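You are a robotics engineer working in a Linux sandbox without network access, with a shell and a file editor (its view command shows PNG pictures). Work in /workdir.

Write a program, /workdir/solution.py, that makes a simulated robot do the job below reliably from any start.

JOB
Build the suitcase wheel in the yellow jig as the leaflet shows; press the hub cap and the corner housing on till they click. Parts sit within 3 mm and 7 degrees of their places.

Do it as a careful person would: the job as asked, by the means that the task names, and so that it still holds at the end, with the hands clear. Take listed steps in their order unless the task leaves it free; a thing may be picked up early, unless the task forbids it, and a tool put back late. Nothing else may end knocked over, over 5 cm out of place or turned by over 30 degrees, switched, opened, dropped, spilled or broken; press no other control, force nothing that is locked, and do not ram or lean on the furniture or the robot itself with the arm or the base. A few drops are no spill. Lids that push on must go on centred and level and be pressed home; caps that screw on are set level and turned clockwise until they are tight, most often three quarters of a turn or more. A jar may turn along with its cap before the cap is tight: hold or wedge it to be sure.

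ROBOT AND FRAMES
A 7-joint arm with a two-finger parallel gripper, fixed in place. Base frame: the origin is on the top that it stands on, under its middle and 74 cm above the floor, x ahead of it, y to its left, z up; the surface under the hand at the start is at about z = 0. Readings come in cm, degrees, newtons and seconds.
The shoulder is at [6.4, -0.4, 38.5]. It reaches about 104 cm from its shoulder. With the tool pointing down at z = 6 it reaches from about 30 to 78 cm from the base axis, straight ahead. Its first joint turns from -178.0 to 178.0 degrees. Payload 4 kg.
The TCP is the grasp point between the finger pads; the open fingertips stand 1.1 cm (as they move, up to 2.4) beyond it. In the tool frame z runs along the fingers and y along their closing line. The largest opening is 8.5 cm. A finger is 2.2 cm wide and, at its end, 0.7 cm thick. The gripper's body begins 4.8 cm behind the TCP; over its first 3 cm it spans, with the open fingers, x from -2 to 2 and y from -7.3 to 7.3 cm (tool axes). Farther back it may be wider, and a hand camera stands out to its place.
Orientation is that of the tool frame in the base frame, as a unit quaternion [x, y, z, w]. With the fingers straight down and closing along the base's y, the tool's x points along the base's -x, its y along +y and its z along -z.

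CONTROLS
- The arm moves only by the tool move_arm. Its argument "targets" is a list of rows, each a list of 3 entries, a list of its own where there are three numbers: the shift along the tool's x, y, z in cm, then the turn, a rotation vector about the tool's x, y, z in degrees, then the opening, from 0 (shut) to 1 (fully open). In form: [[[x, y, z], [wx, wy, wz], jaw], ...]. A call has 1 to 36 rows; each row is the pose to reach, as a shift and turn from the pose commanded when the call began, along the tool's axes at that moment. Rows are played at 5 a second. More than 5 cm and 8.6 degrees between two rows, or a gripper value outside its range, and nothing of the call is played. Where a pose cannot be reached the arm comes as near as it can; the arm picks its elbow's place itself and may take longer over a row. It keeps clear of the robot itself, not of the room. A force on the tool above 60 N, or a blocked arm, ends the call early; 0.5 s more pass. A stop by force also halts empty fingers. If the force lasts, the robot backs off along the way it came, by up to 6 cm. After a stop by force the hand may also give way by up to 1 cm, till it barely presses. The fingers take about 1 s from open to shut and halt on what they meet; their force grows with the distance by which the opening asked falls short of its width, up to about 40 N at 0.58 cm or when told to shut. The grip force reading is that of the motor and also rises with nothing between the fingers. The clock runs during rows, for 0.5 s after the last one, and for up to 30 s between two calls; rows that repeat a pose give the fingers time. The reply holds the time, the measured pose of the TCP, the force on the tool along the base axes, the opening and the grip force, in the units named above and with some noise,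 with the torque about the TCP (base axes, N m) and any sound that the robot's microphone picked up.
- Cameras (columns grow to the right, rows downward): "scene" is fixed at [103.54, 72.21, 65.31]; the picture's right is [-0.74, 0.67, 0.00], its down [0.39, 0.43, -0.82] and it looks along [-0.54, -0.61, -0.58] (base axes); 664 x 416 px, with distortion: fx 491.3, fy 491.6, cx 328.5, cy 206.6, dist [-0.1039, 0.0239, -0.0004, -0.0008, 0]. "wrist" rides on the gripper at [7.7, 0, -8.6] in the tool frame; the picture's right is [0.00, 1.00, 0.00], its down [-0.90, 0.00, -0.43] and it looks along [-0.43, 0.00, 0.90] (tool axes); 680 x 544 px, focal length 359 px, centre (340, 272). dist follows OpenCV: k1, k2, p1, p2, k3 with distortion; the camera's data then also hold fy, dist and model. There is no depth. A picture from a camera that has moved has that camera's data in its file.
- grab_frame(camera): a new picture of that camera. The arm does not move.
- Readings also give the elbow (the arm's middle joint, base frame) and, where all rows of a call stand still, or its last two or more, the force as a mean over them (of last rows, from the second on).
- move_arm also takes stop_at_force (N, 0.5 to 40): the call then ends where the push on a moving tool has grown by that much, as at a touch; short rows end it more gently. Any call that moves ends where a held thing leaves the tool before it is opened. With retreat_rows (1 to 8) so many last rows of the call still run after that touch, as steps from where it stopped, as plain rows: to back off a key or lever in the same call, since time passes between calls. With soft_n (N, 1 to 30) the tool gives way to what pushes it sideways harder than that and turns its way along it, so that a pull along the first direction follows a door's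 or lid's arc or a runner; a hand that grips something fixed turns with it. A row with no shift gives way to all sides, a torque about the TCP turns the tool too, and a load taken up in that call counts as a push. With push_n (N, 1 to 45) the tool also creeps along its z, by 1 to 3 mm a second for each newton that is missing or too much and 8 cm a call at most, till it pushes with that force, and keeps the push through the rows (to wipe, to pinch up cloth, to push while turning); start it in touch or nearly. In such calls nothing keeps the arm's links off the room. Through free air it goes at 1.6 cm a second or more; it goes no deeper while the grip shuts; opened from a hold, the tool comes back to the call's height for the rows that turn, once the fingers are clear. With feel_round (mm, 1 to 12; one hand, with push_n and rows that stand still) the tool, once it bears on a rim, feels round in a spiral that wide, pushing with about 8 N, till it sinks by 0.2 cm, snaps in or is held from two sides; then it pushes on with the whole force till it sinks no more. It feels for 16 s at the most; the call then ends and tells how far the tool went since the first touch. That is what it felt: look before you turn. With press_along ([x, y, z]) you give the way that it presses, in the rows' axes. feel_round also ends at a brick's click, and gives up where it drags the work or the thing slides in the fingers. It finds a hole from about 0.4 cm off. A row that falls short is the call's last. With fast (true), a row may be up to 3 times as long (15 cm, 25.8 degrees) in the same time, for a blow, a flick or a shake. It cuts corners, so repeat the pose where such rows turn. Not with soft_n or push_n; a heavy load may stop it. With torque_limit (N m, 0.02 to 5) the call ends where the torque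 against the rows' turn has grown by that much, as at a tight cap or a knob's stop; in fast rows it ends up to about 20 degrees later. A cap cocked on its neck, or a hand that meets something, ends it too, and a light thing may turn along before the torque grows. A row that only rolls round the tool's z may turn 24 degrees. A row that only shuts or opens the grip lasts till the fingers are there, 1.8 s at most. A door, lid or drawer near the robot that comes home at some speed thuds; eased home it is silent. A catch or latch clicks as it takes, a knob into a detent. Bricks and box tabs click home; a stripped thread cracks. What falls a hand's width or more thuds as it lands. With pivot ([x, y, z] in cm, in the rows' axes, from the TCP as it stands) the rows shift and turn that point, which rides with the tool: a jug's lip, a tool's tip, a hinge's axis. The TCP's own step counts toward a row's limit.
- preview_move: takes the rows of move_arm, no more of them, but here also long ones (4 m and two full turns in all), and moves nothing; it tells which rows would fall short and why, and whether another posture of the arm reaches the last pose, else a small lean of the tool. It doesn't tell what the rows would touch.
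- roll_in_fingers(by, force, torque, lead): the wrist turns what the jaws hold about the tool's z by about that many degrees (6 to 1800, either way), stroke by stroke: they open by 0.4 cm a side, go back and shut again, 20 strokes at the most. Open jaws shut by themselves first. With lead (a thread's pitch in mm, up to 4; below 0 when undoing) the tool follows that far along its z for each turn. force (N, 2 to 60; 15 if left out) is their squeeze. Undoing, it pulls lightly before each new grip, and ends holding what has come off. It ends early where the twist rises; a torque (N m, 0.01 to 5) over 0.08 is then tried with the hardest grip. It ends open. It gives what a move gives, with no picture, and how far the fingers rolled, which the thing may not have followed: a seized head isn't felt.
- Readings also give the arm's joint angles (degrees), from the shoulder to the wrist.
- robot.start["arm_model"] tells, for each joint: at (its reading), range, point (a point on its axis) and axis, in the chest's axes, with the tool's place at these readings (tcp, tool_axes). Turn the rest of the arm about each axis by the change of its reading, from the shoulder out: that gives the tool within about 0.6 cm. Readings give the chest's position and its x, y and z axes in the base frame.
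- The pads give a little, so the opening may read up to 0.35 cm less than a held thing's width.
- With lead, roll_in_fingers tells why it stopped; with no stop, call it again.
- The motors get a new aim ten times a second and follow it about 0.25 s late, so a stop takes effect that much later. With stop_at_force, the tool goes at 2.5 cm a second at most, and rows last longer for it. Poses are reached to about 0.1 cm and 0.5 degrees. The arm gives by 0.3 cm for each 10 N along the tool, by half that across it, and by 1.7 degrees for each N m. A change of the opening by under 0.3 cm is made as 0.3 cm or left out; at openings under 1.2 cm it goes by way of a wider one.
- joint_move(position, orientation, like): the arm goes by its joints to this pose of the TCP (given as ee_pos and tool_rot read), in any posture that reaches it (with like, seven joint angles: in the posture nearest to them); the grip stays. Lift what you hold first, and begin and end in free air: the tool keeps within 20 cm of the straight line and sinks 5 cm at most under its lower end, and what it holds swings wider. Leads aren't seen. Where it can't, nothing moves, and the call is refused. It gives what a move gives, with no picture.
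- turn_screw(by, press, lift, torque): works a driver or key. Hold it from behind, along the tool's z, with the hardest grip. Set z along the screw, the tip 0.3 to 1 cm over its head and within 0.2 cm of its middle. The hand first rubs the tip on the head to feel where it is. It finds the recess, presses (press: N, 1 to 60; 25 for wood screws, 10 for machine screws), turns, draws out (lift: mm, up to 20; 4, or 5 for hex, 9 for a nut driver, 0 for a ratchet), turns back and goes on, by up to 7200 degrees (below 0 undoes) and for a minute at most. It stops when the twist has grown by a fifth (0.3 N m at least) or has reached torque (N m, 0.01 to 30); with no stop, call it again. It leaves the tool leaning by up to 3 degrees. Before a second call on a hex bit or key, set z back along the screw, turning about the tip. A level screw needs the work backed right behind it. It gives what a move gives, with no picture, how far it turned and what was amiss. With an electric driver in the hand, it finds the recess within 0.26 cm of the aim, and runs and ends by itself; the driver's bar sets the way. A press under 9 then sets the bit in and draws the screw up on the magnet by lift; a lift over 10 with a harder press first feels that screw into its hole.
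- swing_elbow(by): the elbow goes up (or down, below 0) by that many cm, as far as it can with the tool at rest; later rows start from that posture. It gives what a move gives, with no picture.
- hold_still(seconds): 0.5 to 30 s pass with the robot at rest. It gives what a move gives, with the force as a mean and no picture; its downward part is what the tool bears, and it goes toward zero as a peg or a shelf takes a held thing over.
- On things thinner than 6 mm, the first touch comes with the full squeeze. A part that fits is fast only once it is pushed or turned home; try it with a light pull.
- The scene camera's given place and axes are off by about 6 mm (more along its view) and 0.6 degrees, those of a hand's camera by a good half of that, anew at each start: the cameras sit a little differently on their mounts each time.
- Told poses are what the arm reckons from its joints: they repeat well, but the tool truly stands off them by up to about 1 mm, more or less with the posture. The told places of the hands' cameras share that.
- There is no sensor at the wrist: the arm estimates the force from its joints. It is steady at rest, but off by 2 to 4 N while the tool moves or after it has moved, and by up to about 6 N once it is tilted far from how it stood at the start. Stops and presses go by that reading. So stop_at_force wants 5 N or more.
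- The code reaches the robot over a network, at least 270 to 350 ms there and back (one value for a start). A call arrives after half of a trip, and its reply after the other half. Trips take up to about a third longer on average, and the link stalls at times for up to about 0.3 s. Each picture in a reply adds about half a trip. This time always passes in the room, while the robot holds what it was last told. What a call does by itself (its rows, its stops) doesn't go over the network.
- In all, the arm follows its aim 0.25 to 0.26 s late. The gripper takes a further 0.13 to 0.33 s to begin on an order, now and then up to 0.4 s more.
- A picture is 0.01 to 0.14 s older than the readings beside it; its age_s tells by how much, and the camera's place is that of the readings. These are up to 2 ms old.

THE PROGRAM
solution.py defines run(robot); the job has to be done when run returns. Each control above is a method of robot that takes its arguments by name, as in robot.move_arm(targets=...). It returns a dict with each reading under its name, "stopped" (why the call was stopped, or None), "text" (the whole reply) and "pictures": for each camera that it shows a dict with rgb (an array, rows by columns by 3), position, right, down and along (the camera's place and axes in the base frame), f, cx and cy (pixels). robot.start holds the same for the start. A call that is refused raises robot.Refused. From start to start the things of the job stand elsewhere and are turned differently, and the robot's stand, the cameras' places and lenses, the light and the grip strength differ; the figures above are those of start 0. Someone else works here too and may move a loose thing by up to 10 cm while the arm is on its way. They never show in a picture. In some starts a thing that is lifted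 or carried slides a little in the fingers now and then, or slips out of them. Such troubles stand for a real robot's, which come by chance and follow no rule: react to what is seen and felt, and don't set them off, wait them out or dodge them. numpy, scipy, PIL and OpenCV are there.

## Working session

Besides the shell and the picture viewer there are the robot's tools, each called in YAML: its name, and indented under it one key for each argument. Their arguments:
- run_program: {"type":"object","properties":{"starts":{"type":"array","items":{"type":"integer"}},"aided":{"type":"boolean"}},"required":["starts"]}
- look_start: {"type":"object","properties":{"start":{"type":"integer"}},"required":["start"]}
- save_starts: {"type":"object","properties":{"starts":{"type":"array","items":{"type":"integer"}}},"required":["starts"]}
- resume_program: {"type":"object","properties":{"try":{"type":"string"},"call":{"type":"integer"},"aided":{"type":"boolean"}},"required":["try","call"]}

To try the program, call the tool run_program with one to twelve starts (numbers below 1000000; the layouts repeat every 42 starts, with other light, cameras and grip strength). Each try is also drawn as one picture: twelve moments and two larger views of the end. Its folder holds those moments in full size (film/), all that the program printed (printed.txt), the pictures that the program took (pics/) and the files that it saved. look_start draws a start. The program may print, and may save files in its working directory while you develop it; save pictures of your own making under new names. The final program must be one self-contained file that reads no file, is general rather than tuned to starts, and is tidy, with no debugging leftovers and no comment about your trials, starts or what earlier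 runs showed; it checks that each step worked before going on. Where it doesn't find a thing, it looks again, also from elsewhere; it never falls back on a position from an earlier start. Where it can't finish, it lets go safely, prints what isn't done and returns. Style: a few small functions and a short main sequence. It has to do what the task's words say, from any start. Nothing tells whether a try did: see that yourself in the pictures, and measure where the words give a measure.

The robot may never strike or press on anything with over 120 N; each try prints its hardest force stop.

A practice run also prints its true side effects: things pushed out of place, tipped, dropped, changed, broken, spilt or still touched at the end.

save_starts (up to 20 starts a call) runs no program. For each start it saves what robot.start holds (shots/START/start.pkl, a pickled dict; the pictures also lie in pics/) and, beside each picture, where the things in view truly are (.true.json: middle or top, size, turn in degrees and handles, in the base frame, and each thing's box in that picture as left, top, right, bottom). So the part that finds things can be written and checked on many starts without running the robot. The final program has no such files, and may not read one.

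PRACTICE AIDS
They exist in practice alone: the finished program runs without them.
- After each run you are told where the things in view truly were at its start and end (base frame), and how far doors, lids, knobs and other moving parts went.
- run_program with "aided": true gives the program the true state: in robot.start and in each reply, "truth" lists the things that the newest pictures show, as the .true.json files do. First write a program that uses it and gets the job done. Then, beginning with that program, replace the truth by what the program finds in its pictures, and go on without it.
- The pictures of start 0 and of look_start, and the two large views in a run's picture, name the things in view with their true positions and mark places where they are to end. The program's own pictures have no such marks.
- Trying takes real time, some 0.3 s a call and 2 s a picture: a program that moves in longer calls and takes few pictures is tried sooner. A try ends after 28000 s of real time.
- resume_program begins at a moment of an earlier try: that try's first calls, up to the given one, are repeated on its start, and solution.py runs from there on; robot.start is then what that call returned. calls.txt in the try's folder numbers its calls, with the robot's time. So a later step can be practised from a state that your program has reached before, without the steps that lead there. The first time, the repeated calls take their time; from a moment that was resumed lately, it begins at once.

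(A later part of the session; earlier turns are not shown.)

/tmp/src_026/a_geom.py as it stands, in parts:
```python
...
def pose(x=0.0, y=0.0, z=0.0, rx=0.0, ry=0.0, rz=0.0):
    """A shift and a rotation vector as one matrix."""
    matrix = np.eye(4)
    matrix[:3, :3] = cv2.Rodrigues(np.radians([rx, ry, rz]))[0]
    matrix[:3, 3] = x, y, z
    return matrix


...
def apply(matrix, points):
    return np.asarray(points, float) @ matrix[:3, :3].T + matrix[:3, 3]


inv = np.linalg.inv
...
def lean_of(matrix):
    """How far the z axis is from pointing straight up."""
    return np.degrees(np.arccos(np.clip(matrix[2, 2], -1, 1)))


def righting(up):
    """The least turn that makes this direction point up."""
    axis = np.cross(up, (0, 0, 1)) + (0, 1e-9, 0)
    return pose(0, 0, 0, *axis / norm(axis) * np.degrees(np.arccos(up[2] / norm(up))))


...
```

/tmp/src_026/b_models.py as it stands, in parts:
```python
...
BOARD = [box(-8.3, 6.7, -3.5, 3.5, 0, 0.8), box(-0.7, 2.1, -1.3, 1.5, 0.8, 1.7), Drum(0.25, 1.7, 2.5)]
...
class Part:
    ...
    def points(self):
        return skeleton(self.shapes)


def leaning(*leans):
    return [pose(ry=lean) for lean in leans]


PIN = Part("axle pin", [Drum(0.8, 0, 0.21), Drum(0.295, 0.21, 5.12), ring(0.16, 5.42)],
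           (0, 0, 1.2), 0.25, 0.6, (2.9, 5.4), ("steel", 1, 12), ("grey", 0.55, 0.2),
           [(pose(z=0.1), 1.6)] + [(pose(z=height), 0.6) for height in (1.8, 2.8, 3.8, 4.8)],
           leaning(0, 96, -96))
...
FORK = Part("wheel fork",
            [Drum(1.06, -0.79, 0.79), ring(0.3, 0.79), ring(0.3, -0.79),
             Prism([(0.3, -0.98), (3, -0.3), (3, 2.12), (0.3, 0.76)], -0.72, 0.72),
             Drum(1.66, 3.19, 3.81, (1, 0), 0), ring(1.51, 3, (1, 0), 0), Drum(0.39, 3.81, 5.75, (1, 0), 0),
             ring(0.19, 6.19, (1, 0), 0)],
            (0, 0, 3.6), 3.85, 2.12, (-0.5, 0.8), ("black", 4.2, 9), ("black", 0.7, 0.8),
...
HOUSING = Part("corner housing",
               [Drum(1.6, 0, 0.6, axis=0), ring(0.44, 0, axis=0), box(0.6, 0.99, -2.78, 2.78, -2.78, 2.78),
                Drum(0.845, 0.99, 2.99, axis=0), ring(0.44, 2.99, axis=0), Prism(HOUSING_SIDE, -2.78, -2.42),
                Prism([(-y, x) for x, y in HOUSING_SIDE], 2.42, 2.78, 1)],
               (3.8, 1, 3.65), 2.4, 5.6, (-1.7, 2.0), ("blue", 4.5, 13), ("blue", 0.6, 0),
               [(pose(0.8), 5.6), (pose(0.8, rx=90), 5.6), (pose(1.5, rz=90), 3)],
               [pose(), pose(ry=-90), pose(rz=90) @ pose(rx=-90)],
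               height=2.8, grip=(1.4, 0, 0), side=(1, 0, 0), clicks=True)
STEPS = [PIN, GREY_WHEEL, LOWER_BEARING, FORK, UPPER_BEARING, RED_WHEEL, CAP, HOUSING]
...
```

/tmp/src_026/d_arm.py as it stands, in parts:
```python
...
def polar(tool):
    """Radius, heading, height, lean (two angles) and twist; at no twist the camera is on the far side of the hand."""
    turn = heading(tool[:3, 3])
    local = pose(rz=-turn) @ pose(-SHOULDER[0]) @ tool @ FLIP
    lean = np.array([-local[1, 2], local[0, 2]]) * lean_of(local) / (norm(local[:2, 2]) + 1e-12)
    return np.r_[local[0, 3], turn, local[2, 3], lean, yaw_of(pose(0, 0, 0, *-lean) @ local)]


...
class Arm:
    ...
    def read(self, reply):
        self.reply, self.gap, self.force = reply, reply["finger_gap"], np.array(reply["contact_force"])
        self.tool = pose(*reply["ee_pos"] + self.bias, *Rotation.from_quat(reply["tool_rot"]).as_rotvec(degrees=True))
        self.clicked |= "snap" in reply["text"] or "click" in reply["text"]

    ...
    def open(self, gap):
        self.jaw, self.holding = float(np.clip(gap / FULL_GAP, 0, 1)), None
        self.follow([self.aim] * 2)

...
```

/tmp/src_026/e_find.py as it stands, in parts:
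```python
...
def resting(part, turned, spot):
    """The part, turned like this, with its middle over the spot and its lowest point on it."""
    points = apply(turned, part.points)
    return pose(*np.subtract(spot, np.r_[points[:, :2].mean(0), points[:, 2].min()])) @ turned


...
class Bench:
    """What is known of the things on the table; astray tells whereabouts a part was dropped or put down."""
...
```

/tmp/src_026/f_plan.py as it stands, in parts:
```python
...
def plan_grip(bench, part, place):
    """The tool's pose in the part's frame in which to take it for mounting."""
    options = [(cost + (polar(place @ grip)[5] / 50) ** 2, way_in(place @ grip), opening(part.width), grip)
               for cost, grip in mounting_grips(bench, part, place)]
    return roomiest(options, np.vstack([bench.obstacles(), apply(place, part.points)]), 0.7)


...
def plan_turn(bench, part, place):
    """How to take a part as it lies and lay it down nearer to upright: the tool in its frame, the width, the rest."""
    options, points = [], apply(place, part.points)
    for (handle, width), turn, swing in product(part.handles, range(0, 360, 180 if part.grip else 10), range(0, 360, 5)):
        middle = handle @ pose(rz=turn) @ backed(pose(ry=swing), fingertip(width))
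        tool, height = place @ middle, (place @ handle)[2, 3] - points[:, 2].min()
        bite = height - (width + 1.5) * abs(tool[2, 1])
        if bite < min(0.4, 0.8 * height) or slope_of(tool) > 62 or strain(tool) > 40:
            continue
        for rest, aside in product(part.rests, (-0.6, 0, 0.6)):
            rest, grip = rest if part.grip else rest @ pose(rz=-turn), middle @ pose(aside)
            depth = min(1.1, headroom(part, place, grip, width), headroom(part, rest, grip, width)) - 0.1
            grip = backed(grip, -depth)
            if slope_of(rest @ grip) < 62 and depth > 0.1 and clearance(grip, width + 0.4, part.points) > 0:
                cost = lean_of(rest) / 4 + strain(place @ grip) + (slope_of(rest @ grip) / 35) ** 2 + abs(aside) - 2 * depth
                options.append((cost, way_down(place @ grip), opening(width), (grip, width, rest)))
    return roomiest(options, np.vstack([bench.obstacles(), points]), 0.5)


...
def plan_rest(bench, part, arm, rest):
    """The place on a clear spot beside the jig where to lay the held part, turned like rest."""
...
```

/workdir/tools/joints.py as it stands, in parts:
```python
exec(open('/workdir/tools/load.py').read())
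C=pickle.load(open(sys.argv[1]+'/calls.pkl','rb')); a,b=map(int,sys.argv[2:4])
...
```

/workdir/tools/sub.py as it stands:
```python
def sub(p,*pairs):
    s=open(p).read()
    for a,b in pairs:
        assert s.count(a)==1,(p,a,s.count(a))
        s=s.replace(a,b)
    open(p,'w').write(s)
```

```bash
cd /workdir && python - <<'E'
exec(open('tools/sub.py').read())
sub('src/f_plan.py',("height - (width + 1.5) * abs(tool[2, 1])","height - (width / 2 + 1.7) * abs(tool[2, 1])"))
sub('src/b_models.py',("[pose(), pose(ry=-90), pose(rz=90) @ pose(rx=-90)],","leaning(0, 35, -90) + [pose(rz=90) @ pose(rx=-90) @ pose(rz=turn) for turn in (0, 35)],"))
E
cat > /tmp/p3.py <<'E'
exec(open('tools/load.py').read())
import types
from multiprocessing import Pool
_log=lambda *a:None
H=pickle.load(open('/tmp/housings.pkl','rb'))
def settle(part,p,rest):
    up=rest[2,:3]; lean=lean_of(rest)
    stable={HOUSING:[(0,0,1),(1,0,0),(0,-1,0)],FORK:[r[2,:3] for r in FORK.rests[:4]],PIN:[r[2,:3] for r in PIN.rests]}.get(part)
    if stable is None: new=np.array([0,0,1.]) if lean<80 else up
    else: new=max(np.array(stable,float),key=lambda s:s@up)
    turned=righting(p[:3,:3]@new)@p
    return resting(part,turned,(*apply(p,part.points.mean(0))[:2],0))
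def sim(job):
    name,part,r,place=job
    part=STEPS[part]
    b=Bench(r['jig'],r['leaflet']); b.board=[(BOARD,x) for x in r['board']]; b.mounted=STEPS[:STEPS.index(part)]
    out=f"{name:14s}"; t0=time.time()
    try:
        for k in range(6):
            try:
                g=plan_grip(b,part,place); out+=" mount"; break
            except Trouble: pass
            grip,width,rest=plan_turn(b,part,place)
            p2=plan_rest(b,part,types.SimpleNamespace(held=inv(grip),holding=width),rest)
            f=lambda t:"(%.0f %.0f %.0f)"%tuple(polar(t)[3:].round()+0)
            out+=f" {f(place@grip)}>{f(p2@grip)}R{np.argmax([x[2,:3]@rest[2,:3] for x in part.rests])}w{width:.0f}" if V else f" R{np.argmax([x[2,:3]@rest[2,:3] for x in part.rests])}"
            place=settle(part,p2,rest)
    except Trouble as t: out+=" FAIL"
    return out
V=len(sys.argv)>2
jobs=[]
if sys.argv[1]=='housing':
    jobs=[('real%d'%i,7,r,r['place']) for i,r in enumerate(H)]
    ups=[(-.78,.44,-.44),(0,-1,0),(1,0,0),(0,0,1)]; k=7
elif sys.argv[1]=='fork': ups=[x[2,:3] for x in FORK.rests[:4]]; k=3
elif sys.argv[1]=='cap': ups=[(1,0,0),(0,0.01,-1)]; k=6
elif sys.argv[1]=='wheel': ups=[(1,0,0),(0,0.01,-1)]; k=5
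elif sys.argv[1]=='pin': ups=[PIN.rests[1][2,:3]]; k=0
for u,up in enumerate(ups):
    for yaw,rad in ((0,40),(70,50),(140,60),(210,33),(280,70)):
        jobs.append((f'up{u} y{yaw} r{rad}',k,H[0],resting(STEPS[k],pose(rz=yaw)@righting(np.array(up,float)),apply(pose(6,rz=42),(rad,0,0)))))
with Pool(2) as pool:
    for o in pool.map(sim,jobs,1): print(o)
E
export OMP_NUM_THREADS=1; time python /tmp/p3.py housing; python /tmp/p3.py fork v | cut -c1-150
```

```text
real0          R4 R3 R0 mount
real1          R1 R0 mount
up0 y0 r40     R4 R3 R0 mount
up0 y70 r50    R1 R0 mount
up0 y140 r60   R1 R0 mount
up0 y210 r33   R4 R3 R0 mount
up0 y280 r70   R1 R0 mount
up1 y0 r40     R3 R0 mount
up1 y70 r50    R3 R0 mount
up1 y140 r60   R0 mount
up1 y210 r33   R3 R0 mount
up1 y280 r70   R3 R0 mount
up2 y0 r40     R2 R0 R0 mount
up2 y70 r50    R2 R0 R0 mount
up2 y140 r60   R2 R0 R0 mount
up2 y210 r33   R0 mount
up2 y280 r70   R2 R0 R0 mount
up3 y0 r40     mount
up3 y70 r50    R0 mount
up3 y140 r60   mount
up3 y210 r33   mount
up3 y280 r70   mount
up0 y0 r40     (2 -3 -39)>(2 2 57)R0w1 mount
up0 y70 r50    mount
up0 y140 r60   mount
up0 y210 r33   mount
up0 y280 r70   mount
up1 y0 r40     (1 1 -33)>(1 0 -77)R1w1 (2 -30 -81)>(-5 -60 66)R0w1 mount
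up1 y70 r50    (-1 1 32)>(1 0 -77)R1w1 (2 -30 -81)>(-5 -60 66)R0w1 mount
up1 y140 r60   (-1 0 -79)>(1 0 93)R1w1 (-3 -30 89)>(5 -60 -104)R0w1 mount
up1 y210 r33   (0 -1 -7)>(1 0 93)R1w1 (-3 -30 89)>(5 -60 -104)R0w1 mount
up1 y280 r70   (-2 -32 66)>(-2 -57 -102)R0w1 mount
up2 y0 r40     (-12 40 -44)>(0 -60 -116)R0w1 mount
up2 y70 r50    (-10 -31 41)>(-1 -62 -84)R0w1 mount
up2 y140 r60   (1 -28 -75)>(-3 -62 80)R0w1 mount
up2 y210 r33   (-2 10 14)>(10 0 -93)R2w1 (1 -28 75)>(0 -61 -88)R0w1 mount
up2 y280 r70   (0 0 86)>(0 0 -93)R2w1 (1 -28 75)>(0 -61 -88)R0w1 mount
up3 y0 r40     (1 -9 -14)>(-9 -2 -94)R3w1 (3 -33 83)>(4 -61 -60)R2w1 (0 0 -77)>(0 0 77)R2w1 (0 -30 67)>(5 -61 -81)R0w1 mount
up3 y70 r50    (12 31 57)>(4 -61 120)R2w1 (0 0 -77)>(0 0 77)R2w1 (0 -30 67)>(5 -61 -81)R0w1 mount
up3 y140 r60   (2 -58 -55)>(6 -42 78)R1w1 (2 32 66)>(-2 -57 78)R0w1 mount
up3 y210 r33   (-1 -7 17)>(5 -4 77)R3w1 (-3 -33 73)>(4 -61 -60)R2w1 (0 0 -77)>(0 0 77)R2w1 (0 -30 67)>(5 -61 -81)R0w1 mount
up3 y280 r70   (2 -33 82)>(4 -61 -60)R2w1 (0 0 -77)>(0 0 77)R2w1 (0 -30 67)>(5 -61 -81)R0w1 mount
real	0m14.022s
user	0m26.927s
sys	0m0.177s
```

```bash
cd /workdir; wc -l src/*.py; cat build.sh
```

```text
  153 src/a_geom.py
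  119 src/b_models.py
  212 src/c_vision.py
  153 src/d_arm.py
  223 src/e_find.py
  176 src/f_plan.py
  364 src/g_work.py
   13 src/z_main.py
 1413 total
#!/bin/bash
cd /workdir; cat src/[a-z]_*.py > solution.py
if [ -n "$1" ]; then cat tools/dev_tail.py >> solution.py; fi
if [ -n "$2" ]; then cat "$2" >> solution.py; fi
```

```bash
cd /workdir; cat src/a_geom.py src/b_models.py
```

```text
"""Builds the suitcase wheel in its jig: pin, wheel, bearing, fork, bearing, wheel, hub cap, corner housing.

Parts are found by colour, and measured on the table, in the hand and in the jig by fitting their shapes to the
edges in the hand camera's pictures. Lengths are in cm, angles in degrees, forces in N.
"""
from contextlib import suppress
from dataclasses import dataclass, replace
from functools import cache, cached_property
from itertools import product

import cv2
import numpy as np
from scipy.ndimage import gaussian_filter1d
from scipy.optimize import minimize
from scipy.spatial.transform import Rotation

# ---------------------------------------------------------------- poses (4 x 4, cm and degrees)


def pose(x=0.0, y=0.0, z=0.0, rx=0.0, ry=0.0, rz=0.0):
    """A shift and a rotation vector as one matrix."""
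    matrix = np.eye(4)
    matrix[:3, :3] = cv2.Rodrigues(np.radians([rx, ry, rz]))[0]
    matrix[:3, 3] = x, y, z
    return matrix


def coordinates(matrix):
    """The six arguments of pose() that give this matrix."""
    return np.r_[matrix[:3, 3], Rotation.from_matrix(matrix[:3, :3]).as_rotvec(degrees=True)]


def apply(matrix, points):
    return np.asarray(points, float) @ matrix[:3, :3].T + matrix[:3, 3]


inv = np.linalg.inv
norm = np.linalg.norm


def yaw_of(matrix):
    return np.degrees(np.arctan2(matrix[1, 0], matrix[0, 0]))


def lean_of(matrix):
    """How far the z axis is from pointing straight up."""
    return np.degrees(np.arccos(np.clip(matrix[2, 2], -1, 1)))


def righting(up):
    """The least turn that makes this direction point up."""
    axis = np.cross(up, (0, 0, 1)) + (0, 1e-9, 0)
    return pose(0, 0, 0, *axis / norm(axis) * np.degrees(np.arccos(up[2] / norm(up))))


def wrap(angle):
    return (angle + 180) % 360 - 180


# ---------------------------------------------------------------- shapes


class Prism:
    """A convex outline drawn out from low to high along an axis; with low == high, a mere marking."""

    def __init__(self, outline, low, high, axis=2):
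        self.outline, self.low, self.high = np.array(outline, float), low, high
        self.axes = np.roll(np.eye(3), -1 - axis, 0)
        side = np.roll(self.outline, -1, 0) - self.outline
        outward = np.c_[side[:, 1], -side[:, 0]] / norm(side, axis=1)[:, None]
        self.normals = np.vstack([outward @ self.axes[:2], self.axes[2], -self.axes[2]])
        self.offsets = np.r_[(outward * self.outline).sum(1), high, -low]

    def distance(self, points):
        return (points @ self.normals.T - self.offsets).max(-1)

    def hides(self, points, eye):
        """Whether the solid stands between each point and the eye."""
        if self.high == self.low:
            return np.zeros(len(points), bool)
        rate = (eye - points) @ self.normals.T + 1e-12
        cross = (self.offsets - 0.02 - points @ self.normals.T) / rate
        enter = np.where(rate < 0, cross, 0).max(1)
        return enter < np.where(rate > 0, cross, 1).min(1)

    def segments(self, eye):
        low, high = (np.c_[self.outline, np.full(len(self.outline), h)] for h in (self.low, self.high))
        rims = [(high, np.roll(high, -1, 0))]
        return rims + [(low, np.roll(low, -1, 0)), (low, high)] if self.high > self.low else rims

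    @cached_property
    def skeleton(self):
        """The corners, and points all along the edges."""
        corners = [np.c_[self.outline, [height] * len(self.outline)] @ self.axes for height in (self.low, self.high)]
        return np.vstack(corners + [self.edges(np.full(3, 99.0), 0.4)[0]])

    def edges(self, eye, step):
        """Points along the edges, with the edges' directions."""
        points, tangents = [np.zeros((0, 3))], [np.zeros((0, 3))]
        for starts, ends in self.segments(self.axes @ eye):
            for start, end in zip(starts, ends):
                count = int(norm(end - start) / step)
                points.append(start + np.outer((np.arange(count) + 1) / (count + 1), end - start))
                tangents.append(np.tile(end - start, (count, 1)))
        return np.vstack(points) @ self.axes, np.vstack(tangents) @ self.axes


class Drum(Prism):
    """A cylinder; with low == high, a circle on a face."""

    def __init__(self, radius, low, high, at=(0, 0), axis=2):
        self.radius, self.at = radius, np.array(at, float)
        super().__init__(self.at + radius * circle(16), low, high, axis)

    def segments(self, eye):
        toward = eye[:2] - self.at
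        spread = np.arccos(min(1, self.radius / norm(toward)))
        angles = np.arctan2(toward[1], toward[0]) + np.array([-spread, spread])
        flanks = self.at + self.radius * np.c_[np.cos(angles), np.sin(angles)]
        return [(np.c_[flanks, [self.low] * 2], np.c_[flanks, [self.high] * 2])]

    def edges(self, eye, step):
        points, tangents = super().edges(eye, step)
        spokes = circle(max(12, int(6.3 * self.radius / step)))
        for height in {self.low, self.high}:
            points = np.vstack([points, np.c_[self.at + self.radius * spokes, [height] * len(spokes)] @ self.axes])
            tangents = np.vstack([tangents, np.c_[-spokes[:, 1], spokes[:, 0], [0] * len(spokes)] @ self.axes])
        return points, tangents


def circle(count):
    angles = np.arange(count) * 2 * np.pi / count
    return np.c_[np.cos(angles), np.sin(angles)]


def box(x0, x1, y0, y1, z0, z1):
    return Prism([(x0, y0), (x1, y0), (x1, y1), (x0, y1)], z0, z1)


def ring(radius, height, at=(0, 0), axis=2):
    return Drum(radius, height, height, at, axis)


def rings(radii, height):
    return [ring(radius, height) for radius in radii]


def hidden(shapes, points, eye):
    return np.any([shape.hides(points, eye) for shape in shapes], axis=0)


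def skeleton(shapes):
    return np.vstack([shape.skeleton for shape in shapes])


# ---------------------------------------------------------------- what the things look like

PLATE_TOP, PIN_TIP, WHEEL_TOP = 0.8, 6.65, 2.72
JIG_BODY = [box(-6, 13.5, -5.5, 5.5, 0.06, PLATE_TOP), box(-2.99, 2.68, -2.79, 2.79, PLATE_TOP, 1.42), ring(0.85, 1.42),
            box(3, 3.68, -0.77, 2.77, PLATE_TOP, 1.9),
            box(3, 3.68, -1.55, -0.77, PLATE_TOP, 3.75), box(3, 3.68, 2.77, 3.55, PLATE_TOP, 3.75)]
JIG_FITTINGS = [box(-0.27, 7.27, -5.11, -3.69, 0.82, 0.82),
                *[ring(0.37, 0.92, (x, y)) for x in (-5, 12.5) for y in (-4.5, 4.5)],
                *[Drum(0.39, 1.42, 5.62, (-2.44, y)) for y in (-1.7, 1.7)],
                *[ring(0.2, 6.22, (-2.44, y)) for y in (-1.7, 1.7)]]
JIG = JIG_BODY + JIG_FITTINGS
TYRE, GREY_FACE, RED_FACE = Drum(2.48, 0.27, 1.03), (2.0, 0.99), (2.0, 1.83, 1.21, 0.32)
HOUSING_SIDE = [(1, -2.78), (2.61, -2.78), (4.6, -1.65), (4.78, -1.14), (4.78, 2.78), (1, 2.78)]
BOARD = [box(-8.3, 6.7, -3.5, 3.5, 0, 0.8), box(-0.7, 2.1, -1.3, 1.5, 0.8, 1.7), Drum(0.25, 1.7, 2.5)]
ROBOT_BASE = [box(-14, 13, -14, 22, 4, 9.8)]
LEAFLET = [box(-21, 21, 0, 0.5, height, height + 2) for height in range(0, 30, 2)]
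LEAFLET_LEAN = 28
LEAFLET_PRINT = {
    (0.62, 0.42, 0.2): [(-18, 22.3), (-15.5, 21.3), (-12, 21.8), (-7.5, 4.3), (-1, 3.1), (2.5, 3.1), (3, 4.6),
                        (7.5, 2.5), (7.5, 5), (7.5, 7.3), (17.5, 2.5), (17.5, 5), (17.5, 7.3), (11, 7.6)],
    (0.2, 0.28, 0.45): [(-12, 4.3), (-1.3, 5.5), (0.3, 7), (14.3, 4.7), (14.3, 6.3)],
    (1.0, 1.0, 1.05): [(5.4, 2.5), (5.4, 5), (5.4, 7.3), (19.5, 2.5), (19.5, 7), (8, 0.6), (17, 0.6), (-9.3, 6.8),
                       (3, 7.3), (-15, 19), (-12, 25), (-7, 2.1), (-7.5, 7.3), (-18, 14), (-18, 25.5)],
}


@dataclass(eq=False)
class Part:
    """A part in its own frame, whose z is up when it is mounted; the jig's origin lies under its pocket."""
    name: str
    shapes: list
    seat: tuple                     # its origin in the jig when mounted
    stroke: float                   # how far from its seat it meets the pin, the pocket or the stem
    width: float                    # between the pads
    band: tuple                     # the heights that the pads cover
    patch: tuple                    # the colour that gives it away, and the least and greatest length of that patch
    mark: tuple                     # colour, radius and height of a circle round its grip that tells it from others
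    handles: list                   # to turn it over: frames with y between the pads, each with its width
    rests: list                     # the ways to lay it down, upright first; from the others a turn about y rights it
    height: float = 0               # of its origin where it waits
    grip: tuple = None              # x, y and turn of the place to take it, unless it is round
    side: tuple = (0, 0, 1)         # from where it is put on
    clicks: bool = False

    @cached_property
    def points(self):
        return skeleton(self.shapes)


def leaning(*leans):
    return [pose(ry=lean) for lean in leans]


PIN = Part("axle pin", [Drum(0.8, 0, 0.21), Drum(0.295, 0.21, 5.12), ring(0.16, 5.42)],
           (0, 0, 1.2), 0.25, 0.6, (2.9, 5.4), ("steel", 1, 12), ("grey", 0.55, 0.2),
           [(pose(z=0.1), 1.6)] + [(pose(z=height), 0.6) for height in (1.8, 2.8, 3.8, 4.8)],
           leaning(0, 96, -96))
GREY_WHEEL = Part("lower wheel", [TYRE, *rings(GREY_FACE, 1.3), *rings(RED_FACE, 0)],
                  (0, 0, 1.42), 5.23, 5, (0.25, 1.1), ("black", 4.2, 7), ("grey", 1.5, 1.3),
                  [(pose(z=0.65), 5)], leaning(0, 72, -72, 90, -90, 180))
RED_WHEEL = replace(GREY_WHEEL, name="upper wheel", shapes=[TYRE, *rings(RED_FACE, 1.3), *rings(GREY_FACE, 0)],
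                    seat=(0, 0, 4.5), stroke=1.65, mark=("red", 1.52, 1.3))
LOWER_BEARING = Part("lower bearing", [Drum(0.93, 0, 0.6), *rings((0.785, 0.487, 0.305), 0.6)],
                     (0, 0, 2.2), 4.45, 1.9, (0.0, 0.6), ("blue", 0.9, 2.6), ("blue", 0.63, 0.6),
                     [(pose(z=0.3), 1.9)], leaning(0, 45, -45, 90, -90, 180))
UPPER_BEARING = replace(LOWER_BEARING, name="upper bearing", seat=(0, 0, 4.4), stroke=2.25)
CAP = Part("hub cap", [Drum(1.085, 0, 0.87), ring(0.95, 1.1), ring(0.3, 0)],
           (0, 0, 5.82), 0.83, 2.2, (0.0, 0.9), ("red", 1.6, 3.6), ("red", 0.4, 1.1),
           [(pose(z=0.45), 2.2)], leaning(0, 45, -45, 90, -90, 180), clicks=True)
FORK = Part("wheel fork",
            [Drum(1.06, -0.79, 0.79), ring(0.3, 0.79), ring(0.3, -0.79),
             Prism([(0.3, -0.98), (3, -0.3), (3, 2.12), (0.3, 0.76)], -0.72, 0.72),
             Drum(1.66, 3.19, 3.81, (1, 0), 0), ring(1.51, 3, (1, 0), 0), Drum(0.39, 3.81, 5.75, (1, 0), 0),
             ring(0.19, 6.19, (1, 0), 0)],
            (0, 0, 3.6), 3.85, 2.12, (-0.5, 0.8), ("black", 4.2, 9), ("black", 0.7, 0.8),
            [(pose(5.2, 1, rx=roll), 0.8) for roll in range(0, 180, 10)],
            [pose(rz=90) @ pose(ry=pitch) @ pose(rx=roll) for pitch, roll in ((-11, 3), (6, 90), (-25, -90), (-11, 177))],
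            height=2.5, grip=(0.3, 0.07, 14))
HOUSING = Part("corner housing",
               [Drum(1.6, 0, 0.6, axis=0), ring(0.44, 0, axis=0), box(0.6, 0.99, -2.78, 2.78, -2.78, 2.78),
                Drum(0.845, 0.99, 2.99, axis=0), ring(0.44, 2.99, axis=0), Prism(HOUSING_SIDE, -2.78, -2.42),
                Prism([(-y, x) for x, y in HOUSING_SIDE], 2.42, 2.78, 1)],
               (3.8, 1, 3.65), 2.4, 5.6, (-1.7, 2.0), ("blue", 4.5, 13), ("blue", 0.6, 0),
               [(pose(0.8), 5.6), (pose(0.8, rx=90), 5.6), (pose(1.5, rz=90), 3)],
               leaning(0, 35, -90) + [pose(rz=90) @ pose(rx=-90) @ pose(rz=turn) for turn in (0, 35)],
               height=2.8, grip=(1.4, 0, 0), side=(1, 0, 0), clicks=True)
STEPS = [PIN, GREY_WHEEL, LOWER_BEARING, FORK, UPPER_BEARING, RED_WHEEL, CAP, HOUSING]

CAMERA_IN_TOOL = pose(7.7, 0, -8.6, ry=-25.48) @ pose(rz=90)
FULL_GAP = 8.5


def fingertip(gap):
    """How far the fingertips stand beyond the TCP at this opening."""
    return np.sqrt(5.749 ** 2 - (gap / 2 - 0.57) ** 2) - 3.27


def pads(gap):
    tip, inner = fingertip(gap), gap / 2
    face = [(tip - 3.75, -1.1), (tip - 0.4, -1.1), (tip, -0.7), (tip, 0.7), (tip - 0.4, 1.1), (tip - 3.75, 1.1)]
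    return [Prism(face, *sorted(side * (inner + np.array(layer))), 1)
            for side in (-1, 1) for layer in ((0.01, 0.16), (0.16, 0.675))]


def fingers(gap):
    """The pads, fingers and links with a little to spare, and the gripper's body."""
    tip, inner = fingertip(gap), gap / 2
    links = [(min(inner, 2.5), -8), (7.3, -8), (inner + 3.2, tip - 4.6), (inner + 2, tip - 3.75), (inner, tip - 3.75)]
    return [box(-1.15, 1.15, inner - 0.05, inner + 0.75, tip - 3.8, tip + 0.03),
            box(-1.15, 1.15, -inner - 0.75, -inner + 0.05, tip - 3.8, tip + 0.03),
            box(-0.85, 0.85, inner, inner + 1.6, tip - 3.8, tip - 0.5),
            box(-0.85, 0.85, -inner - 1.6, -inner, tip - 3.8, tip - 0.5),
            Prism(links, -2, 2, 0), Prism([(-y, z) for y, z in links[::-1]], -2, 2, 0),
            box(-3, 3, -4.3, 4.3, -9, -6.2)]


WRIST = [box(3, 10.3, -2.7, 2.7, -13, -7), Drum(4.8, -17, -7.5), Drum(9, -31, -17)]
```

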